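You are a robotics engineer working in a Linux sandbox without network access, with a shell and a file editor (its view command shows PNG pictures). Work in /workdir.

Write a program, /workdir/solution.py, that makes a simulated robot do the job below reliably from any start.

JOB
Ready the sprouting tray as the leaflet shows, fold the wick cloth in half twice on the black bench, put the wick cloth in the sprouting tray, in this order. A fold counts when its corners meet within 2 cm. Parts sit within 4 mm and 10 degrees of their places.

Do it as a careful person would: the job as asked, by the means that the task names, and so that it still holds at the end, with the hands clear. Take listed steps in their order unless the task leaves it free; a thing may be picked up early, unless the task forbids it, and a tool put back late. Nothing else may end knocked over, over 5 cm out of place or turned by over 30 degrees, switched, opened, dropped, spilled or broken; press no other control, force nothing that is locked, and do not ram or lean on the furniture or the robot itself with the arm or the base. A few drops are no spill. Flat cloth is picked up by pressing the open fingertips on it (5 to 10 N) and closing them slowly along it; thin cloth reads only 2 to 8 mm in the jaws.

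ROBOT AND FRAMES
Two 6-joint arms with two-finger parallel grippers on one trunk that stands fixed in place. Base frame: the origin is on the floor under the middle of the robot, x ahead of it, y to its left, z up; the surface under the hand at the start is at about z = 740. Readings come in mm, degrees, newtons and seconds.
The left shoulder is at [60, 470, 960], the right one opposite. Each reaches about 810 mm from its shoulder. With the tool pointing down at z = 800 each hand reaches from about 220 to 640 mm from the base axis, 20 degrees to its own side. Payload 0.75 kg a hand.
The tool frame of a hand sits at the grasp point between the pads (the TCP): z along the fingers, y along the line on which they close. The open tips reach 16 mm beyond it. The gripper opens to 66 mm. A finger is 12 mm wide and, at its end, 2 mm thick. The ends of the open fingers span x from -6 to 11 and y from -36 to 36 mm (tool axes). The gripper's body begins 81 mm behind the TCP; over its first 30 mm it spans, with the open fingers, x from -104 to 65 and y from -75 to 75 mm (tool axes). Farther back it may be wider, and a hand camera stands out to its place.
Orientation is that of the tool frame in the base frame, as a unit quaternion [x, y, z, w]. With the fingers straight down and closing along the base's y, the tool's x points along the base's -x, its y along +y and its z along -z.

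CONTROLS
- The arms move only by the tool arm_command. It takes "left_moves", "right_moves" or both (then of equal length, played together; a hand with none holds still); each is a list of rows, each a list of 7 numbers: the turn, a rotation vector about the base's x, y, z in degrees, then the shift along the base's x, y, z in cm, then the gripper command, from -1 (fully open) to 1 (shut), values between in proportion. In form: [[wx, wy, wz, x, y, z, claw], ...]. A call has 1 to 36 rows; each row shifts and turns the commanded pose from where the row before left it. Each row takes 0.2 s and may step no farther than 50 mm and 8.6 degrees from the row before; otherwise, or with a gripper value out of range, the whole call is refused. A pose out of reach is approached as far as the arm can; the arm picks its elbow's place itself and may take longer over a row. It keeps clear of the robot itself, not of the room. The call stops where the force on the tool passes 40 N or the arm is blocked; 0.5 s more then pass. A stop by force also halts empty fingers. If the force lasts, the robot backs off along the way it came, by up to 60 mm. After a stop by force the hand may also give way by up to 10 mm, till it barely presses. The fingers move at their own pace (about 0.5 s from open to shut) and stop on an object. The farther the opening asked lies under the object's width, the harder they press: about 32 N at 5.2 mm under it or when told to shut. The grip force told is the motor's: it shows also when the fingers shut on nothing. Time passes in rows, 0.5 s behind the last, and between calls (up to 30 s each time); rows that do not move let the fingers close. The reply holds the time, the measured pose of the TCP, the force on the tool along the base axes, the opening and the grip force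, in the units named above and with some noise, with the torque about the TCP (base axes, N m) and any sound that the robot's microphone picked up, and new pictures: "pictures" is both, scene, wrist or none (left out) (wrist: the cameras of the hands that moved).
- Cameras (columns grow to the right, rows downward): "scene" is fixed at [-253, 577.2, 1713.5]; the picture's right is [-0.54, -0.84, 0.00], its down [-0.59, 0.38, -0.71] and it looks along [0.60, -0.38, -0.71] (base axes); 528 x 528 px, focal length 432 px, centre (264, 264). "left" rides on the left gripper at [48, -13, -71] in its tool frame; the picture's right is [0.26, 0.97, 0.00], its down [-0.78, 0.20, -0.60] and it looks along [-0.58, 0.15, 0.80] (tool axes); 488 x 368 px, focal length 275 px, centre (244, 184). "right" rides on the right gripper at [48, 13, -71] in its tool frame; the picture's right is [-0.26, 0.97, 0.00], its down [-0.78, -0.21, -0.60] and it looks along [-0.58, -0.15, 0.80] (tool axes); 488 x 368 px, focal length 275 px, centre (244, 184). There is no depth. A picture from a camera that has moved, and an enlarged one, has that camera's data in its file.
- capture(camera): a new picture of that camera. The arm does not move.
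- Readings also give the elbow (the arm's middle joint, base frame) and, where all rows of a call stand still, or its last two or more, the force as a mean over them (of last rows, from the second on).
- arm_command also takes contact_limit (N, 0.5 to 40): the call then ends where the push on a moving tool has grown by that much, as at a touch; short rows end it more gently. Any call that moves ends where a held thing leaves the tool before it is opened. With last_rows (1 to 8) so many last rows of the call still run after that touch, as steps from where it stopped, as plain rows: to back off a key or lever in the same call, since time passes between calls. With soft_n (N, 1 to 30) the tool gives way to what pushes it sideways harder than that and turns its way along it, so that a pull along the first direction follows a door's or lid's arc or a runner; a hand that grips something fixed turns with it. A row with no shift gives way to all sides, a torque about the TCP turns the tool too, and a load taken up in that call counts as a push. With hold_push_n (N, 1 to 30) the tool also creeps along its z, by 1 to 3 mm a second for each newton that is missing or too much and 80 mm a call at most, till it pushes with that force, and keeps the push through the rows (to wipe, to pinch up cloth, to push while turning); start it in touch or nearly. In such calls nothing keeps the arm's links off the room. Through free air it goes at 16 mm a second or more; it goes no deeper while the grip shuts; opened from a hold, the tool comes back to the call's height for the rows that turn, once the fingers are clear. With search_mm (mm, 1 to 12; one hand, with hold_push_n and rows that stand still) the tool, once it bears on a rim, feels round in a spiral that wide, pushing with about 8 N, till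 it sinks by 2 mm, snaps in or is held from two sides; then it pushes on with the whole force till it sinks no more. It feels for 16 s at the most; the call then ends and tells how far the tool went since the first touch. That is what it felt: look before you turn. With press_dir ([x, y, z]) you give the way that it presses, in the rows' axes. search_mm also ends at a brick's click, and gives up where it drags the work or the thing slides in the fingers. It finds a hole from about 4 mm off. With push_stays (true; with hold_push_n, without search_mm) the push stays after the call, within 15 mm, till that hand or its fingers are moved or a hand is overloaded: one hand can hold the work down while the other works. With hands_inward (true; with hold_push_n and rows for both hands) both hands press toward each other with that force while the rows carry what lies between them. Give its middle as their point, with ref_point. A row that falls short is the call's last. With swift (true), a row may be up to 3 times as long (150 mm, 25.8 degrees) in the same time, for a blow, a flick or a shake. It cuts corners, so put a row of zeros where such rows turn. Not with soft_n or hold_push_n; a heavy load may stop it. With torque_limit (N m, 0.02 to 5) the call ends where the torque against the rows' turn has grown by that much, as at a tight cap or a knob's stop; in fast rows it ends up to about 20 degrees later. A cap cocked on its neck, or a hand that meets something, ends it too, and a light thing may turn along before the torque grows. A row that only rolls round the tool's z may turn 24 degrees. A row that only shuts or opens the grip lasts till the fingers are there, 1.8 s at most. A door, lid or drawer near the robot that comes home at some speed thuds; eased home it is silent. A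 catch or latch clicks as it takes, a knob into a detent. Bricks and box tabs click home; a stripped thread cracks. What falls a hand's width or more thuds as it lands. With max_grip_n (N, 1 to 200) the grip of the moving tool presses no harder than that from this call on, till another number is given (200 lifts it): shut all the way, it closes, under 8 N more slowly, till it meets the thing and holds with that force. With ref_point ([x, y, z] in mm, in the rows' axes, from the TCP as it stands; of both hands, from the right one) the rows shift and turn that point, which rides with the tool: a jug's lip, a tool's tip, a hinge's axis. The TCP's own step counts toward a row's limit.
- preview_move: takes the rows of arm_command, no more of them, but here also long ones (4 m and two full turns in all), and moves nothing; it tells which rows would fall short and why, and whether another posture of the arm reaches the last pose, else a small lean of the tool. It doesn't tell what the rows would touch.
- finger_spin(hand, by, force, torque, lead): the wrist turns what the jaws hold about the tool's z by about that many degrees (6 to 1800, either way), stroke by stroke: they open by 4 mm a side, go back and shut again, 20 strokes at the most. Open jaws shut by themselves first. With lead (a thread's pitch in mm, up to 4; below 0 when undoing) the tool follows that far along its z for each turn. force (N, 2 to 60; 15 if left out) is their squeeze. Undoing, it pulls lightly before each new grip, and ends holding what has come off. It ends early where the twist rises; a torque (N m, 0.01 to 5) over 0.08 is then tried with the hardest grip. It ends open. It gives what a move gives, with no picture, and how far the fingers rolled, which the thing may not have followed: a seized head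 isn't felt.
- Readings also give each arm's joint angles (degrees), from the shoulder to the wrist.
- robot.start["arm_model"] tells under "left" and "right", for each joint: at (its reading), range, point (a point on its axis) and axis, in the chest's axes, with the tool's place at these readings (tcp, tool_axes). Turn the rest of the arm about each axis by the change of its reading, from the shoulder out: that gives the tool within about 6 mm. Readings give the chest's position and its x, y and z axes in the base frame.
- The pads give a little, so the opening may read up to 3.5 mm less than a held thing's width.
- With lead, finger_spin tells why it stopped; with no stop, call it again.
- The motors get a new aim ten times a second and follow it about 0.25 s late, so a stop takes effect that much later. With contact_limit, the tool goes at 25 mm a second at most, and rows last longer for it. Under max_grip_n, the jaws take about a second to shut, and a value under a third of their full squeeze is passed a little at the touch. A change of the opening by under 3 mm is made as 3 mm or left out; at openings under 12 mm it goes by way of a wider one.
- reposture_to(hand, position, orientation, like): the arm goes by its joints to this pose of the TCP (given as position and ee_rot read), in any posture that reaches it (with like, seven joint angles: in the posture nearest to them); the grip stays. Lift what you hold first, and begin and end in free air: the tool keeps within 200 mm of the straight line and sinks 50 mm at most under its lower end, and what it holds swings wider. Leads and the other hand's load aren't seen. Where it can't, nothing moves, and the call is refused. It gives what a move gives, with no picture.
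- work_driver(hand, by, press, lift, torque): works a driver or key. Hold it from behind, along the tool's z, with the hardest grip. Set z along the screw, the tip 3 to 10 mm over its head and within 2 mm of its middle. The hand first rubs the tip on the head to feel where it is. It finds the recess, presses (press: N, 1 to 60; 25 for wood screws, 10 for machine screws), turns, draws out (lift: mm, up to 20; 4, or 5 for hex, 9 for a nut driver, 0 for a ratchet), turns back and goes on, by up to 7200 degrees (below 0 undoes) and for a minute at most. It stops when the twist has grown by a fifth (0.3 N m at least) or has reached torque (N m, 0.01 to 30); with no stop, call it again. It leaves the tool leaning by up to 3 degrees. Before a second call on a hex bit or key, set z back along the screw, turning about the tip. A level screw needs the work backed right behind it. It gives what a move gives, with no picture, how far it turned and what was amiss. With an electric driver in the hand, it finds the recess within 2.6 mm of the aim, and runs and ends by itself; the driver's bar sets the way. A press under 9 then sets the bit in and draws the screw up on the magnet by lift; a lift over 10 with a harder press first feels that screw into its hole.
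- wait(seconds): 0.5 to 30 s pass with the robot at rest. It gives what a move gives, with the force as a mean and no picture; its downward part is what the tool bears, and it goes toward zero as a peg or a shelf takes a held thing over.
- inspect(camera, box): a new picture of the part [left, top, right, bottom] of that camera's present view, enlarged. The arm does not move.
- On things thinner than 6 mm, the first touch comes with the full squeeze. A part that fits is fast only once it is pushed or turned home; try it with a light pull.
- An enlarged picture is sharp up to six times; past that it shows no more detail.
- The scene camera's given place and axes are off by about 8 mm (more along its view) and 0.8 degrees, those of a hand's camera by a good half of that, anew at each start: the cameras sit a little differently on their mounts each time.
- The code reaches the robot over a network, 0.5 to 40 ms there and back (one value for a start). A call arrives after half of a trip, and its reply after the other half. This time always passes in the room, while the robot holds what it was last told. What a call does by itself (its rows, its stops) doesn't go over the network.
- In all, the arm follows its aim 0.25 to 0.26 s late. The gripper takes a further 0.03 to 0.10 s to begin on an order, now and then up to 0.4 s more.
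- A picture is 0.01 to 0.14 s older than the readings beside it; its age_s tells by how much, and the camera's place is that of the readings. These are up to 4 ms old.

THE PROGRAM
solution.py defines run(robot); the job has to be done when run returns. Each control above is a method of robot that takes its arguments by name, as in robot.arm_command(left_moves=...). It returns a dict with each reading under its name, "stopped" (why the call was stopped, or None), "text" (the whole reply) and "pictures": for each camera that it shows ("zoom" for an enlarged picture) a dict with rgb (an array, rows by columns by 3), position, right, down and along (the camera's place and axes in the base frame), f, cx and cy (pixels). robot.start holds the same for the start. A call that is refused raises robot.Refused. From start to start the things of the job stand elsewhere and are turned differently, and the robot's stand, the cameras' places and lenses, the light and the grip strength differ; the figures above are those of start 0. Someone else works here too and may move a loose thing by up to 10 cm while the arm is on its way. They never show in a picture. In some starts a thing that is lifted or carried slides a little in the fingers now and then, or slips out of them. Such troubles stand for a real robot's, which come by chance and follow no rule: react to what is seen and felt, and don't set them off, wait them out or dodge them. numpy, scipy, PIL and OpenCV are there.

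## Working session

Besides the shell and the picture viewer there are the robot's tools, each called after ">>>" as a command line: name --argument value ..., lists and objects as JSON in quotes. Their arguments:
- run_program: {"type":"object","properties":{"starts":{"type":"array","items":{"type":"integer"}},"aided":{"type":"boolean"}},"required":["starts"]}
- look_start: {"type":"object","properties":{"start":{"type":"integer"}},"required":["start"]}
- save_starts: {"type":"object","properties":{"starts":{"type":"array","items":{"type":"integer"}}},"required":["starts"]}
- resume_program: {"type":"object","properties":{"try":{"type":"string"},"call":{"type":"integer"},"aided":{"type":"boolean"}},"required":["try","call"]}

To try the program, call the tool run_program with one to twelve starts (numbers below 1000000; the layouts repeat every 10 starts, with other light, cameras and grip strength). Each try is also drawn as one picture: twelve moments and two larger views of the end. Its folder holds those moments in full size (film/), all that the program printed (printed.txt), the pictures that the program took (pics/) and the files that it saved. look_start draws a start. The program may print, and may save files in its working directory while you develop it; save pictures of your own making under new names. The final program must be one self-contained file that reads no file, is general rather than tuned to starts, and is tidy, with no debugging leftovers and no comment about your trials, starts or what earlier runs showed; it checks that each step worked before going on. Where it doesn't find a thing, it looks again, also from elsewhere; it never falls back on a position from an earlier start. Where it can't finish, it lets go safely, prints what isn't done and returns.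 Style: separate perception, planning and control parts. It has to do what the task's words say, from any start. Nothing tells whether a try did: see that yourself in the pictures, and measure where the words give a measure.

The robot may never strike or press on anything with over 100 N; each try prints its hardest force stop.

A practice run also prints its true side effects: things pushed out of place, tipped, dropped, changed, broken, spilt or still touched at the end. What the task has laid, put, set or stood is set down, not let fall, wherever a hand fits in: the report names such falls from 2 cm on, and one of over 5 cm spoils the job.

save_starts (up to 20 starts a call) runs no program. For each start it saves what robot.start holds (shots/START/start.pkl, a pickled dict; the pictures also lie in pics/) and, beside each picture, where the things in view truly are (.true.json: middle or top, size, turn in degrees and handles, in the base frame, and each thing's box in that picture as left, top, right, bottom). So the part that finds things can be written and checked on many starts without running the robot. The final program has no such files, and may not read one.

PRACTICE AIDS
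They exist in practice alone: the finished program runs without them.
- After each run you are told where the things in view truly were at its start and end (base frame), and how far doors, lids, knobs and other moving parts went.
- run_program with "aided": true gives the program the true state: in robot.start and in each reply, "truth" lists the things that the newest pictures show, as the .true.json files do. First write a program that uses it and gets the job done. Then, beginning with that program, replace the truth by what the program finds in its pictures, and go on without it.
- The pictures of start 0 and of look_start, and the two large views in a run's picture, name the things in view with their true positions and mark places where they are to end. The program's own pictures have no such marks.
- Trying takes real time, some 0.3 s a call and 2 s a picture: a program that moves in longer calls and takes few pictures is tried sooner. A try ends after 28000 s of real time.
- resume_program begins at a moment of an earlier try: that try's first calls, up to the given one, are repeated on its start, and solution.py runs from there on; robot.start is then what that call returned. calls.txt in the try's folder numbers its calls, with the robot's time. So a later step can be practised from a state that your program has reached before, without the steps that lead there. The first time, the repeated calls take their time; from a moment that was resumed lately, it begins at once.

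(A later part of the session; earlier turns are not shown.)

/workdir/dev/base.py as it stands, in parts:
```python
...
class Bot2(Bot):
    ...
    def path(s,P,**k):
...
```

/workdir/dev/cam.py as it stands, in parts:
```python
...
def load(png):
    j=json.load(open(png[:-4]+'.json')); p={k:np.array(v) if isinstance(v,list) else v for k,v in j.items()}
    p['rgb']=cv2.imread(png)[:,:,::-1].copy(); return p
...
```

```bash
cd /workdir && cat src/00_geometry.py && cat src/30_things.py && cat dev/spin.py && cat dev/cfg.py
```

```text
"""Ready the sprouting tray, fold the wick cloth twice and lay it in the tray.

Lengths are in mm, angles in degrees, poses are 4x4 matrices in the base frame.
The file's parts are geometry, the robot's model, perception, control, planning,
and the steps of the job.
"""
from contextlib import suppress
from dataclasses import dataclass, field

import cv2
import numpy as np
from scipy.ndimage import gaussian_filter1d
from scipy.optimize import least_squares
from scipy.spatial.transform import Rotation
from scipy.stats import theilslopes


class Trouble(Exception):
    """A step could not be done."""


# ============================================================================
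# Geometry
# ============================================================================

BENCH_Z = 740.0
UP = np.array([0.0, 0.0, 1.0])


def unit(v):
    v = np.asarray(v, float)
    return v / np.maximum(np.linalg.norm(v, axis=-1, keepdims=True), 1e-12)


def wrap(angle):
    return (angle + 180.0) % 360.0 - 180.0


def heading(azimuth):
    return np.array([np.cos(np.radians(azimuth)), np.sin(np.radians(azimuth)), 0.0])


def azimuth_of(v):
    return float(np.degrees(np.arctan2(v[1], v[0])))


def angle_between(a, b):
    return float(np.degrees(np.arccos(np.clip(unit(a) @ unit(b), -1.0, 1.0))))


def rotation(vector):
    """Rotation matrix of a rotation vector given in degrees."""
    return cv2.Rodrigues(np.radians(np.asarray(vector, float)))[0]


def rotation_vector(matrix):
    return Rotation.from_matrix(matrix).as_rotvec(degrees=True)


def frame(axes=None, origin=(0.0, 0.0, 0.0)):
    pose = np.eye(4)
    if axes is not None:
        pose[:3, :3] = axes
    pose[:3, 3] = origin
    return pose


def level_frame(origin, yaw):
    return frame(rotation([0, 0, yaw]), origin)


def inverse(pose):
    return frame(pose[:3, :3].T, -pose[:3, :3].T @ pose[:3, 3])


def carry(pose, points):
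    """Points given in a frame, expressed in that frame's parent."""
    return np.asarray(points, float) @ pose[:3, :3].T + pose[:3, 3]


def shifted(pose, shift):
    return frame(pose[:3, :3], pose[:3, 3] + shift)


def nudged(pose, step):
    """The pose shifted by step[:3] and turned about its origin by step[3:]."""
    return frame(rotation(step[3:]) @ pose[:3, :3], pose[:3, 3] + step[:3])


def turned(pose, vector, pivot):
    turn = rotation(vector)
    return frame(turn, pivot - turn @ pivot) @ pose


def difference(pose, base):
    """The step that nudges base into pose."""
    return np.r_[pose[:3, 3] - base[:3, 3], rotation_vector(pose[:3, :3] @ base[:3, :3].T)]


def yaw_of(pose):
    return azimuth_of(pose[:3, 0])


def tool_pose(point, azimuth, tilt):
    """Fingers down, leaning by tilt toward the azimuth, and closing across it."""
    axes = rotation([0, 0, azimuth]) @ rotation([0, -tilt, 0]) @ np.diag([-1.0, 1.0, -1.0])
    return frame(axes, point)


# ============================================================================
# Perception: the things of the job
# ============================================================================

SOCKET_TOP = 26.0       # height of the tray's and the rack's top over the bench
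SEAT = 6.0              # height of a seated part's foot over the bench


@dataclass
class Kind:
    """A kind of part. Its frame has the origin at its foot and z along it."""
    name: str
    colour: str
    solids: list
    width: float        # across the place where it is held
    grip_height: float  # where the pads bear on it
    mark_height: float  # of the middle of its coloured portion
    stem: float         # radius of the portion that enters the socket
    height: float


def dial(name, colour):
    solids = [cylinder(4.0, (0, 20), "metal"), cylinder(7.0, (20, 34), "metal"),
              cylinder(15.0, (33.8, 46.2), colour), cylinder(12.8, (46.7, 46.8), "white")]
    return Kind(name, colour, solids, 30.0, 40.0, 41.0, 4.0, 46.0)


FEEDER = Kind("drip feeder", "blue",
              [cylinder(10.0, (0, 20), "blue"), cylinder(14.0, (20, 31), "blue"),
               cylinder(16.0, (34, 86), "clear", scale=np.inf),
               *(cylinder(16.1, (z - 0.55, z + 0.55), "blue", scale=2.2) for z in (48, 60, 72))],
              32.0, 54.0, 25.0, 10.0, 86.0)
THERMOMETER = dial("dial thermometer", "red")
METER = dial("moisture meter", "purple")
STAKE = Kind("name stake", "yellow",
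             [cylinder(4.0, (0, 20), "yellow"), cylinder(7.0, (20, 34), "yellow"),
              box((-1.5, 1.5), (-15, 15), (34.5, 56), "yellow")],
             30.0, 44.0, 40.0, 4.0, 56.0)


@dataclass
class Socket:
    kind: Kind
    at: tuple
    filled: bool

    @property
    def seat(self):
        return frame(None, [*self.at, SEAT])


class Holder:
    """The tray or the rack. Its frame lies on the bench under the middle socket."""

    def __init__(self, name, body, sockets, ringed):
        self.name, self.body, self.sockets, self.ringed = name, body, sockets, ringed
        self.pose = None

    def solids(self):
        solids = list(self.body)
        for socket in self.sockets:
            kind, top = socket.kind, SOCKET_TOP
            if self.ringed:
                solids.append(cylinder(kind.stem + 7.4, (top, top + 0.1), kind.colour, socket.at))
            if socket.filled:
                solids += [solid.placed(socket.seat) for solid in kind.solids[1:]]
            elif self.marks():
                solids.append(cylinder(kind.stem + 2.0, (top, top + 0.2), "green" if self.ringed else None, socket.at))
            else:
                solids.append(cylinder(kind.stem + 0.3, (top, top + 0.2), "black", socket.at))
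        return solids

    def placed_solids(self):
        return [solid.placed(self.pose) for solid in self.solids()]

    def marks(self):
        """The coloured spots by which it is known: their colours and places."""
        return [(s.kind.colour, np.array([*s.at, SEAT + s.kind.mark_height if s.filled else SOCKET_TOP]))
                for s in self.sockets if s.filled or self.ringed]


def empty_tray():
    body = [box((-21.5, 21.5), (-110, 110), (0, SOCKET_TOP), "green"),
            box((-241, -21.5), (-109.5, 109.5), (0, SOCKET_TOP - 0.7), "green")]
    kinds = (FEEDER, THERMOMETER, STAKE, METER, FEEDER)
    sockets = [Socket(kind, (0.0, 46.0 * (2 - i)), False) for i, kind in enumerate(kinds)]
    return Holder("sprouting tray", body, sockets, True)


def full_rack():
    body = [box((-120, 120), (-24, 24), (1, SOCKET_TOP), "grey")]
    kinds = (THERMOMETER, METER, STAKE, FEEDER, FEEDER)
    sockets = [Socket(kind, (48.0 * (i - 2), 0.0), True) for i, kind in enumerate(kinds)]
    return Holder("socket block", body, sockets, False)


HUES = {"red": (2, 16, 0.42), "yellow": (48, 13, 0.5), "green": (122, 38, 0.18),
        "blue": (222, 22, 0.3), "purple": (283, 34, 0.22)}


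def colour_mask(picture, colour):
    smooth = cv2.GaussianBlur(picture.colours, (0, 0), 0.7)
    hue, saturation, value = np.moveaxis(cv2.cvtColor(smooth, cv2.COLOR_RGB2HSV), -1, 0)
    middle, width, least = HUES[colour]
    return (np.abs(wrap(hue - middle)) < width) & (saturation > least) & (value > 45) & (picture.hidden == 0)


def colour_spots(picture, colour, z, sizes=(8.0, 60.0)):
    """Where spots of a colour and of about a part's size would lie at this height."""
    mask = cv2.morphologyEx(colour_mask(picture, colour).astype(np.uint8), cv2.MORPH_CLOSE, np.ones((3, 3)))
    _, _, stats, _ = cv2.connectedComponentsWithStats(mask)
    stats = stats[1:][stats[1:, cv2.CC_STAT_AREA] >= 8]
    places = picture.on_level(stats[:, :2] + stats[:, 2:4] / 2, z)
    size = stats[:, 2:4].max(1) * np.linalg.norm(places - picture.eye, axis=1) / picture.focal
    return places[(size > sizes[0]) & (size < sizes[1]) & (np.linalg.norm(places[:, :2], axis=1) < 1200)]


def covered_area(picture, mask, middle, span):
    """How much of a level square round a point is covered by the solid portions of a mask."""
    solid = cv2.morphologyEx(mask.astype(np.uint8), cv2.MORPH_OPEN, np.ones((3, 3)))
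    pixels = picture.project(middle + grid(span * heading(0), span * heading(90), 4.0))
    return 16.0 * picture.lookup(solid, pixels).sum()


def guess_poses(picture, holder):
    """Poses that put the holder's coloured marks on spots in the picture, the best first."""
    marks = holder.marks()
    local = np.array([place for _, place in marks])
    spots = [colour_spots(picture, colour, BENCH_Z + place[2]) for colour, place in marks]
    guesses = []
    for i in range(len(marks)):
        for j in range(i):
            span = np.linalg.norm((local[i] - local[j])[:2])
            for a in spots[i]:
                for b in spots[j]:
                    stretch = np.linalg.norm((a - b)[:2]) / span
                    if not 0.7 < stretch < 1.35:
                        continue
                    axes = rotation([0, 0, azimuth_of(a - b) - azimuth_of(local[i] - local[j])])
                    middle = (local[i] + local[j]) / 2
                    places = (a + b) / 2 + (local - middle) @ axes.T * stretch
                    gaps = np.array([np.linalg.norm((s - p)[:, :2], axis=1).min(initial=99.0)
                                     for s, p in zip(spots, places)])
                    if (gaps < 14).sum() >= min(3, len(marks)):
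                        origin = np.r_[(places.mean(0) - axes @ local.mean(0))[:2], BENCH_Z]
                        guesses.append((np.minimum(gaps, 20).sum() + 10 * abs(stretch - 1), frame(axes, origin)))
    distinct = []
    for _, pose in sorted(guesses, key=lambda guess: guess[0]):
        if all(np.abs(difference(pose, other)).max() > 6 for other in distinct):
            distinct.append(pose)
    return distinct[:3]


def sight_holder(picture, holder, calibrated=True, others=(), anywhere=False):
    """Find the tray or the rack in a picture: where it was last, else by its colours, else anywhere round there."""
    spread = [12, 12, 3, 0.6, 0.6, 5] if calibrated else [25, 25, 15, 4, 4, 6]
    solids = holder.solids()

    def refine(pose):
        level = level_frame([*pose[:2, 3], BENCH_Z], yaw_of(pose))
        return fit_solids(picture, solids, pose, spread, (7, 6, 4, 3, 2, 1.3, 0.9), others, level)

    def swept(pose, span=26.0, turn=9.0, step=2.0):
        poses = [pose @ level_frame([0, 0, 0], yaw) for yaw in np.arange(-turn, turn + 0.1, 0.75 * step)]
        return sweep(picture, solids, poses, grid(span * heading(0), span * heading(90), step), step, others)[0]

    sightings = []
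    if holder.pose is not None:
        sightings.append(refine(holder.pose))
        if sightings[0].share > 0.7 and sightings[0].matched > 25:
            return sightings[0]
    for pose in [holder.pose] * len(sightings) + guess_poses(picture, holder):
        sightings.append(refine(swept(pose)))
        if sightings[-1].share > 0.75 and sightings[-1].matched > 60:
            break
    else:
        if anywhere and holder.pose is not None:
            sightings.append(refine(swept(swept(holder.pose, 120.0, 30.0, 4.0))))
    return max((s for s in sightings if s.share > 0.55 and s.matched > 40), key=lambda s: s.matched, default=None)


def sight_held(picture, kind, pose):
    """Fit a part that is pinched in the fingers, where it may have slid or swung."""
    (across, closing, along), pinch = picture.tool[:3, :3].T, carry(picture.tool, PAD)
    ways = np.array([np.r_[np.radians(np.cross(turn, pose[:3, 3] - pinch)), turn]
                     for turn in (2.0 * across, 3.0 * closing, 2.0 * along)]
                    + [np.r_[slide, 0, 0, 0] for slide in (2.0 * across, 0.8 * closing, 2.0 * along)])
    spread, reaches = ways.T @ ways, (2.0, 1.5, 1.0, 0.8, 0.6)
    best = fit_solids(picture, kind.solids, pose, spread, reaches)
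    slid = [shifted(pose, closing * shift) for shift in (-1.5, 0.0, 1.5)]
    swung = [turned(pose, closing * angle, pinch) for angle in np.arange(-36, 37, 3)]
    for poses, far in ((slid, 0.33), (swung, 1.0)):
        if best.share < 0.8:
            starts = sweep(picture, kind.solids, poses, grid(far * 10 * across, far * 16 * along, 1.0), 1.0)[:5]
            fits = [fit_solids(picture, kind.solids, start, spread, reaches) for start in starts]
            best = max([best] + fits, key=lambda fit: fit.share)
    return best if best.share > 0.55 else None


def sight_seated(picture, kind, seat, others):
    """Fit a part that should stand in a socket."""
    sighting = fit_solids(picture, kind.solids[1:], seat, [0.7, 0.7, 4.0, 1.0, 1.0, 6.0], (3, 2, 1.2, 0.8), others)
    return sighting if sighting.share > 0.55 else None


import pickle,sys,glob,os,numpy as np
for d in sorted(glob.glob('/workdir/runs/*')):
    if int(os.path.basename(d)[:3])<int(sys.argv[1]) or not os.path.exists(d+'/log.pkl'): continue
    try: LOG=pickle.load(open(d+'/log.pkl','rb'))
    except Exception: continue
    rows=[];prev=None
    for i,(n,k,o) in enumerate(LOG[:110]):
        T=o.get('truth',[])
        if not o.get('pictures'): continue
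        g=lambda name:[t for t in T if t['name']==name and 'centre' in t]
        f=g('drip feeder')
        if not f or i<20: continue
        s=' '.join('(%d,%d,%d)%d'%(*t['centre'],t['yaw']) for t in f)+' tray %s rack %s'%([t['yaw'] for t in g('sprouting tray')],[t['yaw'] for t in g('socket block')])
        rows.append((i,s))
    if len(rows)>8 and len(sys.argv)>2:
        print(os.path.basename(d))
        for i,s in rows:
            if s!=prev: print('   ',i,s)
            prev=s
    elif len(rows)>8 and 'survey' in open(d+'/notes.txt').read(): print(os.path.basename(d),rows[-1])
import os
def queued():
    n=int(max(os.listdir('/workdir/runs'))[:3]); return QUEUE[max(0,min(len(QUEUE)-1,n-Q0))]
RESUME=None; PLAN=[]; FILM=True
```

```bash
cd /workdir && cat src/20_vision.py; ls; ls tries 2>/dev/null | tail -20
```

```text
# ============================================================================
# Perception: pictures, and fitting solids to their edges
# ============================================================================

def colour_features(rgb):
    """Two measures of tint that do not depend on the light's strength, and brightness."""
    r, g, b = np.moveaxis(np.log(np.asarray(rgb, np.float32) + 12.0), -1, 0)
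    return np.stack([r - g, b - (r + g) / 2, (r + g + b) / 6], -1)


class Picture:
    """A picture, with the pose that its camera is believed to have."""

    def __init__(self, data, camera=None):
        self.rgb = np.ascontiguousarray(data["rgb"], dtype=np.uint8)
        self.colours = self.rgb.astype(np.float32)
        self.focal = float(data["f"])
        self.centre = np.array([data["cx"], data["cy"]], float)
        self.size = np.array(self.rgb.shape[1::-1])
        self.camera = stated_camera(data) if camera is None else camera
        self.tool = None
        self.joints = None
        self.hidden = np.zeros(self.rgb.shape[:2], np.uint8)

    @property
    def eye(self):
        return self.camera[:3, 3]

    def project(self, points):
        local = (np.asarray(points, float) - self.eye) @ self.camera[:3, :3]
        return local[..., :2] / np.maximum(local[..., 2:], 1.0) * self.focal + self.centre

    def scale_at(self, point):
        """Pixels per mm."""
        return self.focal / np.linalg.norm(point - self.eye)

    def rays(self, pixels):
        flat = (np.asarray(pixels, float) - self.centre) / self.focal
        return unit(np.concatenate([flat, np.ones_like(flat[..., :1])], -1) @ self.camera[:3, :3].T)

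    def on_level(self, pixels, z):
        """Where the pixels' rays meet a level plane; very far off if they do not."""
        rays = self.rays(pixels)
        return self.eye + rays * ((z - self.eye[2]) / np.minimum(rays[..., 2], -1e-3))[..., None]

    def lookup(self, image, pixels):
        column, row = np.moveaxis(np.clip(pixels, 0, self.size - 1).astype(int), -1, 0)
        return image[row, column]

    def shows(self, pixels, margin=2.0):
        inside = np.all((pixels > margin) & (pixels < self.size - margin), -1)
        return inside & (self.lookup(self.hidden, pixels) == 0)

    def sample(self, pixels):
        """Colours at a two-dimensional array of pixels."""
        grid = (pixels - 0.5).astype(np.float32)
        return cv2.remap(self.colours, grid[..., 0], grid[..., 1], cv2.INTER_LINEAR,
                         borderMode=cv2.BORDER_REPLICATE)

    def hide_fingers(self, opening):
        for sign in (1, -1):
            corners = []
            for height, margin in ((-1.0, 1.2), (25.0, 1.8), (45.0, 4.0), (68.0, 9.0)):
                for x in (7.8 + 0.205 * height + margin, -1.9 - 0.365 * height - margin):
                    for y in (-0.8, 2.4 + 0.43 * height + margin):
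                        corners.append([x, sign * (opening / 2 + y), FINGERTIP[2] - height])
            pixels = np.clip(self.project(carry(self.tool, corners)), -20000, 20000)
            cv2.fillConvexPoly(self.hidden, cv2.convexHull(pixels.astype(np.int32)), 1)


def stated_camera(data):
    axes = np.stack([data["right"], data["down"], data["along"]], 1)
    return frame(Rotation.from_matrix(axes).as_matrix(), data["position"])


def stated_tool(reply, side):
    return frame(Rotation.from_quat(reply[side + "_ee_rot"]).as_matrix(), reply[side + "_position"])


COLOURS = {
    "red": (205, 55, 40), "purple": (120, 65, 150), "yellow": (230, 180, 40),
    "blue": (45, 90, 175), "green": (75, 130, 75), "white": (240, 240, 240),
    "clear": (150, 150, 150), "grey": (120, 120, 120), "black": (30, 30, 30), "metal": (np.nan, np.nan, np.nan),
}


@dataclass
class Solid:
    """A box between two corners, or the upright cylinder inside that box.

    Its edges are looked for only in pictures with at least the given scale, in
    pixels per mm. A solid of no colour only hides what is behind it.
    """
    low: np.ndarray
    high: np.ndarray
    colour: str
    round: bool = False
    scale: float = 0.0
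    pose: np.ndarray = field(default_factory=lambda: np.eye(4))

    def placed(self, pose, traced=True):
        return Solid(self.low, self.high, self.colour, self.round, self.scale if traced else np.inf, pose @ self.pose)

    def hit(self, eye, rays):
        """Distance along each ray to the solid (inf for a miss), and the face that it meets."""
        start = carry(inverse(self.pose), eye)
        rays = rays @ self.pose[:3, :3] + 1e-12
        a, b = (self.low - start) / rays, (self.high - start) / rays
        near, far = np.minimum(a, b), np.maximum(a, b)
        if self.round:
            offset = (start - (self.low + self.high) / 2)[:2]
            square = (rays[:, :2] ** 2).sum(1)
            middle = -(rays[:, :2] @ offset) / square
            spread = middle ** 2 - (offset @ offset - ((self.high[0] - self.low[0]) / 2) ** 2) / square
            half = np.where(spread > 0, np.sqrt(np.abs(spread)), -1.0)
            near[:, :2], far[:, :2] = (middle - half)[:, None], (middle + half)[:, None]
        enter = near.max(1)
        return np.where((enter < far.min(1)) & (enter > 0), enter, np.inf), near.argmax(1)

    def edges(self, eye):
        """Points on the edges and on the outline, each with the edge's direction."""
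        middle, size = (self.low + self.high) / 2, self.high - self.low
        points, directions = [], []

        def add_line(start, direction, length):
            count = int(np.clip(length / 2.5, 2, 30))
            along = (np.arange(count) + 0.5) / count * length
            points.append(start + along[:, None] * direction)
            directions.append(np.tile(direction, (count, 1)))

        if self.round:
            radius = size[0] / 2
            angles = np.linspace(0, 2 * np.pi, int(16 + 1.5 * radius), endpoint=False)
            spokes = np.stack([np.cos(angles), np.sin(angles), 0 * angles], 1)
            for z in ([self.high[2]] if size[2] < 1 else [self.low[2], self.high[2]]):
                points.append([middle[0], middle[1], z] + radius * spokes)
                directions.append(np.cross(UP, spokes))
            offset = carry(inverse(self.pose), eye) - middle
            if size[2] >= 1 and np.hypot(*offset[:2]) > radius:
                grazing = np.degrees(np.arccos(radius / np.hypot(*offset[:2])))
                for sign in (1, -1):
                    foot = middle - UP * size[2] / 2 + radius * heading(azimuth_of(offset) + sign * grazing)
                    add_line(foot, UP, size[2])
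        else:
            for axis in np.flatnonzero(size > 5):
                for corner in ((0, 0), (0, 1), (1, 0), (1, 1)):
                    add_line(self.low + np.insert(corner, axis, 0) * size, np.eye(3)[axis], size[axis])
        return carry(self.pose, np.vstack(points)), np.vstack(directions) @ self.pose[:3, :3].T


def box(x, y, z, colour):
    low, high = np.array([x, y, z], float).T
    return Solid(low, high, colour)


def cylinder(radius, z, colour, at=(0.0, 0.0), scale=0.0):
    low = np.array([at[0] - radius, at[1] - radius, z[0]], float)
    high = np.array([at[0] + radius, at[1] + radius, z[1]], float)
    return Solid(low, high, colour, True, scale)


def first_hits(solids, eye, rays):
    """For each ray the index of the nearest solid (-1 for none), its face and its distance."""
    hits = [solid.hit(eye, rays) for solid in solids]
    distances, faces = np.array([h[0] for h in hits]), np.array([h[1] for h in hits])
    nearest, each = distances.argmin(0), np.arange(len(rays))
    distance = distances[nearest, each]
    return np.where(np.isfinite(distance), nearest, -1), faces[nearest, each], distance


def image_normals(picture, points, directions):
    pixels = picture.project(points)
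    along = unit(picture.project(points + 0.05 * directions) - pixels)
    return pixels, np.stack([-along[:, 1], along[:, 0]], 1)


def visible_edges(picture, solids):
    """Edge points that the picture should show, with their direction and change of colour."""
    traced = [(i, *s.edges(picture.eye)) for i, s in enumerate(solids)
              if s.colour and picture.scale_at(carry(s.pose, (s.low + s.high) / 2)) > s.scale]
    owner = np.concatenate([np.full(len(points), i) for i, points, _ in traced])
    points, directions = np.vstack([t[1] for t in traced]), np.vstack([t[2] for t in traced])
    pixels, normals = image_normals(picture, points, directions)
    distance = np.linalg.norm(points - picture.eye, axis=1)
    step = normals * (0.3 * picture.focal / distance)[:, None]
    (a, face_a, far_a), (b, face_b, far_b) = (
        first_hits(solids, picture.eye, picture.rays(pixels + sign * step)) for sign in (-1, 1))
    names = np.array([s.colour or "" for s in solids] + ["grey"])
    crease = (a == b) & (face_a != face_b) & (names[a] == "grey")
    keep = picture.shows(pixels) & ((a == owner) | (b == owner)) & (names[a] != "") & (names[b] != "")
    keep &= crease | (names[a] != names[b]) | ((a < 0) != (b < 0))
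    keep &= np.abs(np.minimum(far_a, far_b) - distance) < 4.0
    features = colour_features([COLOURS[name or "grey"] for name in names])
    features[-1, 2] = np.nan
    change = np.nan_to_num(features[b] - features[a])
    change[np.linalg.norm(change, axis=1) < 0.2] = 0.0
    return points[keep], directions[keep], unit(change[keep])


def find_edges(picture, pixels, normals, changes, reach):
    """Look along each normal for an edge of the expected kind: its offset, and whether there is one."""
    offsets = np.arange(-reach - 2.0, reach + 2.01, 0.5)
    profiles = picture.sample(pixels[:, None] + offsets[None, :, None] * normals[:, None])
    strength = np.linalg.norm(gaussian_filter1d(profiles, 1.8, axis=1, order=1), axis=-1)
    slopes = unit(gaussian_filter1d(colour_features(profiles), 2.2, axis=1, order=1))
    agreement = np.where(changes.any(1)[:, None], (slopes * changes[:, None]).sum(-1), 1.0)
    peak = (strength >= np.roll(strength, 1, 1)) & (strength > np.roll(strength, -1, 1))
    score = np.sqrt(strength) * peak * (agreement > 0.3) * agreement * np.exp(-0.5 * (offsets / reach) ** 2)
    score[:, np.abs(offsets) > reach] = 0.0
    best, each = np.clip(score.argmax(1), 1, len(offsets) - 2), np.arange(len(pixels))
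    before, top, after = (strength[each, best + k] for k in (-1, 0, 1))
    fine = np.clip(0.5 * (before - after) / np.minimum(before - 2 * top + after, -1e-6), -1, 1)
    offset = offsets[best] + 0.5 * fine
    found = (score[each, best] > 0) & (top > 1.5) & picture.shows(pixels + offset[:, None] * normals)
    return offset, found


@dataclass
class Sighting:
    """A thing's pose as fitted in one picture."""
    picture: Picture
    pose: np.ndarray
    covariance: np.ndarray
    matched: int
    share: float


def fit_pose(picture, edges_at, pose, spread, reaches, expected=None):
    """Move a pose till the edges that edges_at(pose) lists lie on those in the picture.

    spread tells how far it may lie from the expected pose, as six deviations
    or as their covariance; reaches are the searches' lengths in pixels.
    """
    expected = pose if expected is None else expected
    prior = np.linalg.inv(spread if np.ndim(spread) == 2 else np.diag(np.square(spread, dtype=float)))
    information, close = prior, np.zeros(1, bool)
    for reach in reaches:
        points, directions, changes = edges_at(pose)
        if len(points) < 6:
            return Sighting(picture, pose, np.linalg.inv(prior), 0, 0.0)
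        pixels, normals = image_normals(picture, points, directions)
        offset, found = find_edges(picture, pixels, normals, changes, reach)
        targets = pixels + offset[:, None] * normals
        local = carry(inverse(pose), points)

        def misses(trial):
            return ((picture.project(carry(trial, local)) - targets) * normals).sum(1)

        noise = max(0.8, reach / 3.0)
        for tolerance in (reach / 2.0, reach / 3.0, reach / 4.0):
            miss = misses(pose)
            jacobian = np.stack([(misses(nudged(pose, 0.01 * e)) - miss) / 0.01 for e in np.eye(6)], 1)
            weight = found / (1 + (miss / tolerance) ** 2) ** 2 / noise ** 2
            information = jacobian.T @ (weight[:, None] * jacobian) + prior
            pull = jacobian.T @ (weight * miss) + prior @ difference(pose, expected)
            pose = nudged(pose, -np.linalg.solve(information, pull))
        close = found & (np.abs(misses(pose)) < max(1.0, reach / 2.5))
    return Sighting(picture, pose, np.linalg.inv(information), int(close.sum()), float(close.mean()))


def fit_solids(picture, solids, pose, spread, reaches, others=(), expected=None):
    """Fit a thing made of solids, with reaches in mm; others are placed solids that may hide it."""
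    reaches = np.maximum(2.0, np.multiply(reaches, picture.scale_at(pose[:3, 3])))
    others = [solid.placed(np.eye(4), traced=False) for solid in others]

    def edges_at(trial):
        return visible_edges(picture, [solid.placed(trial) for solid in solids] + others)

    return fit_pose(picture, edges_at, pose, spread, reaches, expected)


def sweep(picture, solids, poses, shifts, step, others=()):
    """Each pose, moved by the shift with which its edges agree best with the picture; the best of them first."""
    blur = max(1.2, 0.65 * step * picture.scale_at(poses[0][:3, 3]))
    smooth = cv2.GaussianBlur(colour_features(picture.rgb), (0, 0), blur)
    down, across = (slope * blur for slope in np.gradient(smooth, axis=(0, 1)))
    others = [solid.placed(np.eye(4), traced=False) for solid in others]
    trials = []
    for pose in poses:
        edges = visible_edges(picture, [solid.placed(pose) for solid in solids] + others)
        points, directions, changes = (data[::1 + len(data) // 150] for data in edges)
        _, normals = image_normals(picture, points, directions)
        pixels = picture.project(points + shifts[:, None])
        slopes = picture.lookup(across, pixels) * normals[:, :1] + picture.lookup(down, pixels) * normals[:, 1:]
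        scores = np.where(changes.any(1), np.tanh((slopes * changes).sum(-1) / 0.07),
                          0.6 * np.tanh(np.abs(slopes[..., 2]) / 0.05))
        scores = (scores * picture.shows(pixels)).sum(1) * len(edges[0]) / max(len(points), 1)
        trials.append((scores.max(), shifted(pose, shifts[scores.argmax()])))
    return [pose for _, pose in sorted(trials, key=lambda trial: -trial[0])]


def grid(first, second, step):
    """Shifts a step apart that fill the parallelogram spanned by two vectors, either way."""
    a, b = (np.linspace(-1, 1, 2 * int(np.linalg.norm(v) / step) + 1)[:, None] * v for v in (first, second))
    return (a[:, None] + b).reshape(-1, 3)


def finger_edges(opening):
    """The fingertips' outline in the tool frame: points, and directions with the finger on one hand."""
    points, directions = [], []
    for sign in (1, -1):
        front, back = np.array([7.8, opening / 2, FINGERTIP[2]]), np.array([-1.9, opening / 2, FINGERTIP[2]])
        for start, line, first, last, count in (
                (front + [0, 2.4, 0], np.array([8.2, 17.15, -40.0]), 0.05, 0.7, 12),
                (front, back - front, 0.15, 0.85, 6),
                (back, np.array([-14.6, 4.1, -40.0]), 0.05, 1.0, 14)):
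            points.append((start + np.linspace(first, last, count)[:, None] * line) * [1, sign, 1])
            way = -1.0 if count == 12 else 1.0
            directions.append(np.tile(unit(line) * [1, sign, 1] * way * sign, (count, 1)))
    return np.vstack(points), np.vstack(directions)


def find_camera_mount(data, tool, opening):
    """The hand camera's true pose in the tool frame, from the fingertips in its picture."""
    picture = Picture(data, inverse(tool) @ stated_camera(data))
    points, directions = finger_edges(opening)
    _, normals = image_normals(picture, points, directions)
    shifts = np.mgrid[-14:14.1:1.0, -14:14.1:1.0, -15:15.1:2.5].reshape(3, -1).T @ picture.camera[:3, :3].T
    pixels = picture.project(points + shifts[:, None])
    light = cv2.GaussianBlur(colour_features(picture.rgb)[..., 2], (0, 0), 0.7)
    contrast = picture.lookup(light, pixels + 4 * normals) - picture.lookup(light, pixels - 4 * normals)
    guess = frame(None, shifts[np.clip(contrast, -0.25, 0.3).sum(1).argmax()])
    lighter = np.tile(UP, (len(points), 1))
    fit = fit_pose(picture, lambda pose: (carry(pose, points), directions @ pose[:3, :3].T, lighter),
                   guess, [15, 15, 15, 0.5, 0.5, 0.5], (8, 5, 3, 2, 2), np.eye(4))
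    return inverse(fit.pose) @ picture.camera


dev
pics
runs
shots
solution.py
src
start0
view
```

```bash
cd /workdir && ls runs | tail -60 | tr '\n' ' '; echo; for r in 062 096 106; do d=$(ls -d runs/${r}*); echo == $d; grep -n -E "held|drip feeder|hover|seated" $d/notes.txt | head -24; done; python3 dev/spin.py 50
```

```text
059_start3 060_start3 061_start3 062_start17 063_start17 064_start17 065_start17 066_start17 067_start17 068_start17 069_start17 070_start17 071_start17 072_start17 073_start17 074_start17 075_start17 076_start17 077_start17 078_start17 079_start17 080_start17 081_start17 082_start17 083_start17 084_start17 085_start17 086_start17 087_start17 088_start17 089_start17 090_start17 091_start6 092_start6 093_start8 094_start16 095_start9 096_start0 097_start1 098_start1 099_start1 100_start1 101_start2 102_start2 103_start2 104_start14 105_start15 106_start26 107_start18 108_start18 109_start18 110_start18 111_start18 112_start18 113_start18 114_start18 115_start18 116_start39 117_start30 117_start31 
== runs/062_start17
20:[45 62s] drip feeder at [-1.1  0.4  0.   0.1 -0.1  0.3]
21:[46 64s] drip feeder gripped 30.60 [ 0.6  0.4  0.2 -0.2 -0.5  0.3]
23:[48 66s]   held (array([ 0.7,  0.2,  1.6, -0.4, -1.4, -0.1]), 57, 0.64)
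24:[50 72s]   held (array([ 0.1, -0.1, -0.7,  0. ,  0.1,  0. ]), 76, 0.85)
26:[52 74s]   held (array([-0.3, -0.1,  0.2, -0.2,  0.1, -0. ]), 76, 0.86)
28:[57 78s] hover [-0.5 -0.1 -2.1 -0.5 -0.3  0.2]
34:[65 87s] seated (array([ 0.1, -0.1,  0.4, -0. , -0.3, -0. ]), 87, 0.89)
39:[72 97s] drip feeder at [ 0.9 -0.2 -0.2 -0.   0.1  0. ]
40:[73 99s] drip feeder gripped 30.40 [ 1.3  1.4 -0.   0.5 -0.1  0.1]
41:[75 101s]   held (array([ 1.4,  1.3,  0.3,  0.1, -1. , -0.3]), 69, 0.73)
42:[77 106s]   held (array([-0.6,  0.2,  1.1,  0.1, -0.9, -0.1]), 68, 0.75)
44:[79 109s]   held (array([-0.4, -0.2,  0.3, -0.2, -0. , -0. ]), 72, 0.78)
46:[82 113s] hover [-0.6 -0.7  0.  -0.4  0.3 -0. ]
51:[89 122s] seated (array([ 0.1,  0.1,  0.3,  0.1, -0.3, -0. ]), 89, 0.91)
58:[98 136s]   held (array([ 2.9,  1.7, -0.6,  0. , -0.7,  0. ]), 56, 0.79)
59:[100 141s]   held (array([ 0.1,  0.4,  0.1,  0.4, -0. , -0. ]), 66, 0.93)
61:[102 143s]   held (array([ 0.4,  0.2, -0.2, -0. , -0. , -0. ]), 59, 0.83)
63:[105 146s] hover [ 0.3 -0.1 -1.9 -0.3 -0.1  0.2]
68:[112 154s] seated (array([ 0.3,  0.2, -0.7,  0.2, -0.2,  0. ]), 71, 0.86)
75:[123 168s]   held (array([ 1.3,  0.1,  1.1,  2. , -2. ,  0. ]), 53, 0.82)
76:[125 172s]   held (array([-0.1,  0.3,  0.2, -0.1, -0.3,  0. ]), 50, 0.77)
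78:[127 175s]   held (array([ 0.4,  0. , -0.2,  0.7, -0. , -0. ]), 52, 0.8)
80:[129 177s] hover [ 0.5  0.7  1.6  1.  -0.2  0.1]
84:[135 184s] seated (array([ 0.4, -0.4, -1.3,  0.1, -0.2, -0. ]), 69, 0.84)
== runs/096_start0
20:[43 67s] drip feeder at [-1.4 -0.2 -1.4  0.3  0.  -0.4]
21:[44 68s] drip feeder gripped 30.40 [-0.   0.2 -1.5  0.2  0.1  0.1]
23:[46 71s]   held (array([ 0.5, -0.1,  1.6, -0.6, -1. , -0.1]), 75, 0.91)
24:[48 75s]   held (array([-0.2,  0. ,  0.5,  0.1, -0.3, -0. ]), 76, 0.94)
26:[50 77s]   held (array([-0. , -0.1, -0.1, -0.1,  0.1,  0. ]), 72, 0.89)
28:[52 78s] hover [-0.9 -0.4 -0.3 -0.3  0.2  0.2]
33:[59 86s] seated (array([-0. , -0. ,  1.2,  0. , -0.5, -0.1]), 76, 0.93)
38:[65 97s] drip feeder at [-0.9  0.7  1.   0.2 -0.2  0.1]
39:[66 99s] drip feeder gripped 30.80 [0.6 1.5 1.5 0.3 0.1 0.2]
41:[68 101s]   held (array([ 0.5, -0.4,  2.1, -2.5, -1.1, -0.3]), 66, 0.7)
42:[70 105s]   held (array([-0.2,  0.1,  0.5, -0. , -0.5, -0.1]), 83, 0.88)
44:[72 107s]   held (array([-0.4, -0. ,  0.7,  0. , -0.4, -0. ]), 71, 0.76)
46:[76 112s] hover [ 0.4 -0.6 -0.6 -0.1  0.4 -0.3]
50:[82 118s] seated (array([-0.5, -0. ,  0.2,  0. ,  0.2, -0. ]), 85, 0.89)
57:[91 130s]   held (array([2.1, 1.1, 0.4, 0.9, 0.3, 0.3]), 80, 0.94)
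58:[93 134s]   held (array([ 0.3, -0. ,  0.1,  0.1, -0.4, -0. ]), 74, 0.87)
60:[95 136s]   held (array([ 0.1,  0.2, -0.3,  0. ,  0.1,  0. ]), 83, 0.98)
62:[98 139s] hover [ 0.6  0.7 -0.6  0.  -0.1 -0.1]
66:[104 145s] seated (array([ 0.5,  0.1, -1.3, -0.4,  0.3, -0.1]), 70, 1.0)
74:[115 158s]   held None
75:[117 164s]   held None
77:[119 168s]   held None
79:[122 172s] hover [-0.1  0.6 -1.3  0.5 -0.1 -0.1]
83:[128 179s] seated (array([ 0.7, -0.3, -1.8,  0.2,  0. ,  1.6]), 68, 0.97)
== runs/106_start26
20:[44 70s] drip feeder at [ 1.2 -0.   0.7  0.1 -0.7  0.2]
21:[45 72s] drip feeder gripped 30.80 [ 2.1  0.2  0.9  0.1 -0.8  0.1]
22:[47 74s]   held (array([ 0.2, -0.3,  1.6, -0.6, -1.2, -0.1]), 69, 0.76)
23:[49 79s]   held (array([-0.8, -0. , -0.3,  0.3, -0. ,  0. ]), 76, 0.86)
25:[51 81s]   held (array([-0.3, -0. ,  0.3, -0.1,  0.1, -0. ]), 72, 0.82)
27:[53 83s] hover [-0.6  0.5 -1.2  0.   0.2 -0. ]
31:[59 90s] seated (array([-0.2, -0.2,  0.2, -0.1,  0.1,  0. ]), 81, 0.91)
36:[66 99s] drip feeder at [ 0.8 -0.4  0.1 -0.4 -0.8  0.5]
37:[67 101s] drip feeder gripped 30.80 [ 1.8  0.3  0.7  0.  -1.1  0.3]
38:[69 103s]   held (array([ 0.5, -0.8,  1.6, -1.1, -1.6, -0.1]), 74, 0.77)
39:[71 107s]   held (array([ 0.3,  0. , -0.5,  0.1,  0.2, -0.4]), 76, 0.79)
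41:[73 110s]   held (array([-0.7, -0.2,  1.1, -0.3, -0.5,  0.4]), 79, 0.83)
43:[75 112s] hover [0.7 0.4 0.2 0.1 0.  0. ]
48:[82 120s] seated (array([-0.3,  0.1,  0.2,  0.1,  0.1, -0. ]), 85, 0.88)
55:[92 135s]   held (array([ 1.3,  1.8, -1.3,  1.8, -0.1,  0.2]), 70, 0.93)
56:[94 138s]   held (array([-0.6, -0.5,  0.3, -0.2,  0.3, -0. ]), 61, 0.81)
58:[96 140s]   held (array([ 0.3,  0.3, -0.2,  0.1, -0.1,  0. ]), 71, 0.93)
60:[98 142s] hover [ 0.8 -0.2 -1.2 -0.5 -0.3  0.7]
65:[105 150s] seated (array([ 0.3,  0.3, -1.1, -0.2,  0.2, -0. ]), 69, 1.0)
73:[114 162s]   held (array([ 1.2,  0.1,  0.7,  1.6, -1.2,  0. ]), 68, 0.91)
74:[116 166s]   held (array([ 0.1, -0. ,  0. , -0. , -0.2,  0. ]), 60, 0.81)
76:[118 168s]   held (array([-0. , -0.2, -0. , -0.1, -0. , -0. ]), 70, 0.95)
78:[119 169s] hover [-0.2  0.4  0.7 -0.  -0.   0.4]
82:[125 176s] seated (array([ 0.6, -0.1, -1.4,  0.5,  0.2,  1.2]), 68, 0.96)
062_start17 (102, '(668,-286,789)-83 (688,-469,789)-96 tray [-84.0] rack [-91.0]')
063_start17 (77, '(697,267,789)-87 (650,264,789)-87 tray [-85.0] rack [-87.0]')
091_start6 (105, '(660,251,789)-82 (613,244,789)-82 tray [-79.0] rack [-82.0]')
092_start6 (102, '(659,246,789)-82 (611,239,789)-82 tray [-79.0] rack [-82.0]')
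093_start8 (108, '(612,318,789)-89 (564,318,789)-89 tray [-78.0] rack [-89.0]')
094_start16 (109, '(620,321,789)-89 (572,321,789)-89 tray [-79.0] rack [-89.0]')
095_start9 (108, '(611,304,789)-89 (563,303,789)-89 tray [-69.0] rack [-89.0]')
096_start0 (109, '(600,-271,789)-80 (624,-453,789)-83 tray [-83.0] rack [-89.0]')
097_start1 (109, '(614,-298,789)-72 (669,-473,789)-73 tray [-73.0] rack [-83.0]')
101_start2 (109, '(633,-336,789)-102 (596,-516,789)-101 tray [-102.0] rack [-89.0]')
104_start14 (107, '(623,-330,789)-91 (622,-514,789)-91 tray [-90.0] rack [-91.0]')
105_start15 (109, '(613,-320,789)-70 (676,-493,789)-71 tray [-70.0] rack []')
106_start26 (108, '(626,-269,789)-77 (659,-450,789)-85 tray [-80.0] rack [-84.0]')
107_start18 (106, '(549,-293,789)-77 (588,-473,789)-79 tray [-78.0] rack [-90.0]')
```

```bash
cd /workdir && cat > dev/spin2.py <<'E'
import pickle,sys,numpy as np
from scipy.spatial.transform import Rotation as R
LOG=pickle.load(open('/workdir/runs/%s/log.pkl'%sys.argv[1],'rb'))
for i,(n,k,o) in enumerate(LOG[:int(sys.argv[3])]):
    if i<int(sys.argv[2]): continue
    T=o.get('truth',[])
    g=lambda name:[t for t in T if t['name']==name and 'centre' in t]
    M=R.from_quat(o['right_ee_rot']).as_matrix() if 'right_ee_rot' in o else None
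    y='' if M is None else 'hand y-az %.1f tilt %.1f w %.1f pos %s'%(np.degrees(np.arctan2(M[1,1],M[0,1]))-90,np.degrees(np.arccos(-M[2,2])),o['right_width'],np.round(o['right_position']))
    print(i,n,y,' '.join('(%d,%d,%d)%s'%(*t['centre'],t['yaw']) for t in g('drip feeder')) if o.get('pictures') else '', [t['yaw'] for t in g('sprouting tray')] if o.get('pictures') else '')
E
python3 dev/spin2.py 062_start17 38 92; python3 - <<'E'
import pickle
LOG=pickle.load(open('/workdir/runs/062_start17/log.pkl','rb'))
print([t for t in LOG[48][2]['truth'] if t['name']=='drip feeder'])
E
```

```text
38 arm_command hand y-az 31.3 tilt 2.0 w 66.0 pos [ 292. -110. 1018.]  
39 capture  (489,-41,790)-90.0 (441,-41,790)-90.0 [-85.0]
40 inspect  (489,-41,790)-90.0 (441,-41,790)-90.0 [-85.0]
41 arm_command hand y-az 1.5 tilt 26.3 w 49.9 pos [384. -45. 885.]  
42 capture  (489,-41,790)-90.0 (441,-41,790)-90.0 [-85.0]
43 arm_command hand y-az 0.5 tilt 25.9 w 49.9 pos [421. -43. 851.]  
44 inspect  (489,-41,790)-90.0 (441,-41,790)-90.0 [-85.0]
45 arm_command hand y-az 0.8 tilt 26.2 w 49.9 pos [441. -40. 807.]  
46 arm_command hand y-az 0.9 tilt 26.5 w 30.6 pos [443. -40. 807.]  
47 arm_command hand y-az 0.4 tilt 26.0 w 30.6 pos [442. -42. 836.]  
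48 inspect  (488,-43,790)-90.0 (440,-42,818)-90.0 [-85.0]
49 arm_command hand y-az 6.1 tilt 22.3 w 30.1 pos [ 674. -465.  892.]  
50 capture  (488,-43,790)-90.0 (674,-467,877)-95.0 [-85.0]
51 arm_command hand y-az 7.3 tilt 22.6 w 30.1 pos [ 686. -467.  830.]  
52 inspect  (488,-43,790)-90.0 (685,-469,814)-95.0 [-85.0]
53 arm_command hand y-az 6.7 tilt 23.2 w 30.1 pos [ 685. -468.  824.]  
54 arm_command hand y-az 6.7 tilt 23.8 w 30.1 pos [ 685. -466.  824.]  
55 arm_command hand y-az 6.6 tilt 23.3 w 30.1 pos [ 683. -468.  824.]  
56 arm_command hand y-az 6.7 tilt 23.4 w 30.1 pos [ 684. -466.  824.]  
57 arm_command hand y-az 6.6 tilt 23.5 w 30.1 pos [ 684. -467.  825.]  
58 arm_command hand y-az 6.6 tilt 25.1 w 30.1 pos [ 688. -467.  823.]  
59 arm_command hand y-az 6.7 tilt 26.0 w 30.1 pos [ 687. -466.  814.]  
60 arm_command hand y-az 6.9 tilt 26.9 w 30.1 pos [ 685. -466.  805.]  
61 arm_command hand y-az 6.6 tilt 28.7 w 30.1 pos [ 687. -466.  804.]  
62 arm_command hand y-az 6.6 tilt 29.1 w 30.1 pos [ 687. -466.  804.]  
63 arm_command hand y-az 6.7 tilt 29.1 w 41.1 pos [ 687. -466.  804.]  
64 arm_command hand y-az 6.4 tilt 29.3 w 41.1 pos [ 650. -472.  877.]  
65 inspect  (488,-43,790)-90.0 (689,-469,789)-96.0 [-84.0]
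66 inspect  (488,-43,790)-90.0 (689,-469,789)-96.0 [-84.0]
67 arm_command hand y-az 0.6 tilt 32.6 w 50.2 pos [410. -45. 890.]  
68 capture  (488,-43,790)-90.0 (689,-469,789)-96.0 [-84.0]
69 arm_command hand y-az -0.6 tilt 30.9 w 50.2 pos [466. -45. 850.]  
70 inspect  (488,-43,790)-90.0 (689,-469,789)-96.0 [-84.0]
71 arm_command hand y-az -0.3 tilt 30.7 w 50.2 pos [485. -41. 806.]  
72 arm_command hand y-az -0.4 tilt 30.7 w 50.2 pos [490. -43. 806.]  
73 arm_command hand y-az -0.3 tilt 30.9 w 30.4 pos [491. -42. 806.]  
74 arm_command hand y-az -0.5 tilt 30.3 w 30.4 pos [490. -44. 833.]  
75 inspect  (487,-45,816)-91.0 (689,-469,789)-96.0 [-84.0]
76 arm_command hand y-az 6.9 tilt 27.1 w 30.4 pos [ 660. -282.  895.]  
77 capture  (659,-283,880)-83.0 (689,-469,789)-96.0 [-84.0]
78 arm_command hand y-az 7.8 tilt 28.5 w 30.4 pos [ 672. -285.  835.]  
79 inspect  (670,-287,820)-83.0 (689,-469,789)-96.0 [-84.0]
80 arm_command hand y-az 7.5 tilt 27.3 w 30.4 pos [ 667. -284.  823.]  
81 arm_command hand y-az 7.7 tilt 27.8 w 30.4 pos [ 670. -283.  826.]  
82 arm_command hand y-az 7.7 tilt 27.5 w 30.4 pos [ 669. -285.  826.]  
83 arm_command hand y-az 7.6 tilt 28.6 w 30.4 pos [ 671. -284.  821.]  
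84 arm_command hand y-az 7.5 tilt 29.3 w 30.4 pos [ 670. -284.  810.]  
85 arm_command hand y-az 7.4 tilt 29.8 w 30.4 pos [ 668. -285.  804.]  
86 arm_command hand y-az 7.4 tilt 30.2 w 30.4 pos [ 669. -285.  804.]  
87 arm_command hand y-az 7.7 tilt 30.3 w 41.4 pos [ 669. -285.  804.]  
88 arm_command hand y-az 7.5 tilt 29.8 w 41.4 pos [ 628. -291.  872.]  
89 inspect  (668,-286,789)-83.0 (688,-469,789)-96.0 [-84.0]
90 inspect  (668,-286,789)-83.0 (688,-469,789)-96.0 [-84.0]
91 arm_command hand y-az 41.9 tilt 33.0 w 48.4 pos [266. -72. 876.]  
[{'name': 'drip feeder', 'centre': [488.0, -43.0, 790.0], 'size': [32.0, 32.0, 86.0], 'yaw': -90.0, 'tilt': 0, 'foot_top_z': [747.0, 833.0]}, {'name': 'drip feeder', 'centre': [440.0, -42.0, 818.0], 'size': [32.0, 32.0, 86.0], 'yaw': -90.0, 'tilt': 1, 'foot_top_z': [775.0, 862.0]}]
```

```bash
cd /workdir && cat > dev/spin3.py <<'E'
import pickle,sys,numpy as np,glob,os
from scipy.spatial.transform import Rotation as R
for d in sorted(glob.glob('/workdir/runs/*')):
    if int(os.path.basename(d)[:3])<20 or not os.path.exists(d+'/log.pkl'): continue
    try: LOG=pickle.load(open(d+'/log.pkl','rb'))
    except Exception: continue
    out=[]
    for i,(n,k,o) in enumerate(LOG[:180]):
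        T=o.get('truth',[])
        if not o.get('pictures') or 'right_ee_rot' not in o: continue
        M=R.from_quat(o['right_ee_rot']).as_matrix(); p=np.array(o['right_position'])
        az=np.degrees(np.arctan2(M[1,1],M[0,1]))-90
        if not 26<o['right_width']<33: continue
        for t in T:
            if 'centre' in t and t['name'] in('drip feeder','dial thermometer','soil moisture meter','moisture meter','name stake') and np.linalg.norm(np.array(t['centre'])-p)<45:
                out.append('%d:%s%+.0f'%(i,t['name'][:2],(t['yaw']-az+180)%360-180))
    if out: print(os.path.basename(d),' '.join(out))
E
python3 dev/spin3.py
```

```text
(no output)
```

```bash
cd /workdir && python3 - <<'E'
import pickle
LOG=pickle.load(open('/workdir/runs/062_start17/log.pkl','rb'))
print(LOG[48][2].keys()); print(LOG[47][2].keys()); print({t['name'] for t in LOG[48][2]['truth']})
E
sed -i "s/if not o.get('pictures') or 'right_ee_rot' not in o: continue/if 'right_ee_rot' in o: last=o\n        if not o.get('pictures'): continue\n        o=last/" dev/spin3.py; sed -i "s/    out=\[\]/    out=[]; last=None/; s/        o=last/        o=last\n        if o is None: continue/" dev/spin3.py; python3 dev/spin3.py
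```

```text
dict_keys(['stopped', 'text', '1.60 times; it has an f, cx and cy of its own', 'truth', 'pictures'])
dict_keys(['stopped', 'text', 'time_s', 'left_position', 'left_ee_rot', 'left_ft_force', 'left_wrist_torque', 'left_width', 'left_gripper_force', 'left_joint angles', 'left_elbow', 'right_position', 'right_ee_rot', 'right_ft_force', 'right_wrist_torque', 'right_width', 'right_gripper_force', 'right_joint angles', 'right_elbow', "right joints allow a turn about the tool's z of", 'chest position', 'chest axes', 'truth', 'pictures'])
{'socket block', 'drip feeder', 'name stake', 'dial thermometer', 'wick cloth', 'leaflet', 'moisture meter', 'black bench', 'sprouting tray'}
062_start17 48:dr-90 50:dr-101 52:dr-102 75:dr-91 77:dr-90 79:dr-91 98:di-132 100:di-129 102:di-129 123:mo-49 125:mo-49 127:mo-49 144:na-90 146:na-91 148:na-91
096_start0 46:dr-92 48:dr-90 50:dr-91 68:dr-92 70:dr-90 72:dr-91 91:di-135 93:di-132 95:di-132 115:mo-50 117:mo-48 119:mo-49 139:na-93 141:na-92 143:na-92
097_start1 48:dr-90 50:dr-88 52:dr-88 71:dr-90 73:dr-89 75:dr-89 94:di-132 96:di-129 98:di-130 118:mo-50 120:mo-49 122:mo-49 141:na-93 143:na-90 145:na-91
101_start2 46:dr-92 48:dr-93 50:dr-93 67:dr-93 69:dr-94 71:dr-93 90:di-135 92:di-134 94:di-134 113:mo-52 115:mo-52 117:mo-52 137:na-93 139:na-93 141:na-93 149:na-92 157:na-93
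104_start14 48:dr-86 50:dr-86 52:dr-86 71:dr-87 73:dr-88 75:dr-88 92:di-128 94:di-129 96:di-128 112:mo-47 114:mo-46 116:mo-46 132:na-87 134:na-87 136:na-87
105_start15 45:dr-86 47:dr-88 49:dr-87 67:dr-86 69:dr-87 71:dr-87 87:di-128 89:di-129 91:di-129 107:mo-46 109:mo-47 111:mo-50 128:na-87 130:na-87 132:na-87
106_start26 47:dr-89 49:dr-94 51:dr-94 69:dr-89 71:dr-89 73:dr-89 92:di-130 94:di-132 96:di-131 114:mo-49 116:mo-49 118:mo-49 134:na-89 136:na-90 138:na-90
107_start18 47:dr-89 49:dr-88 51:dr-89 69:dr-89 71:dr-88 73:dr-89 90:di-130 92:di-130 94:di-131 110:mo-47 112:mo-47 114:mo-47 132:na-89 134:na-88 136:na-89
```

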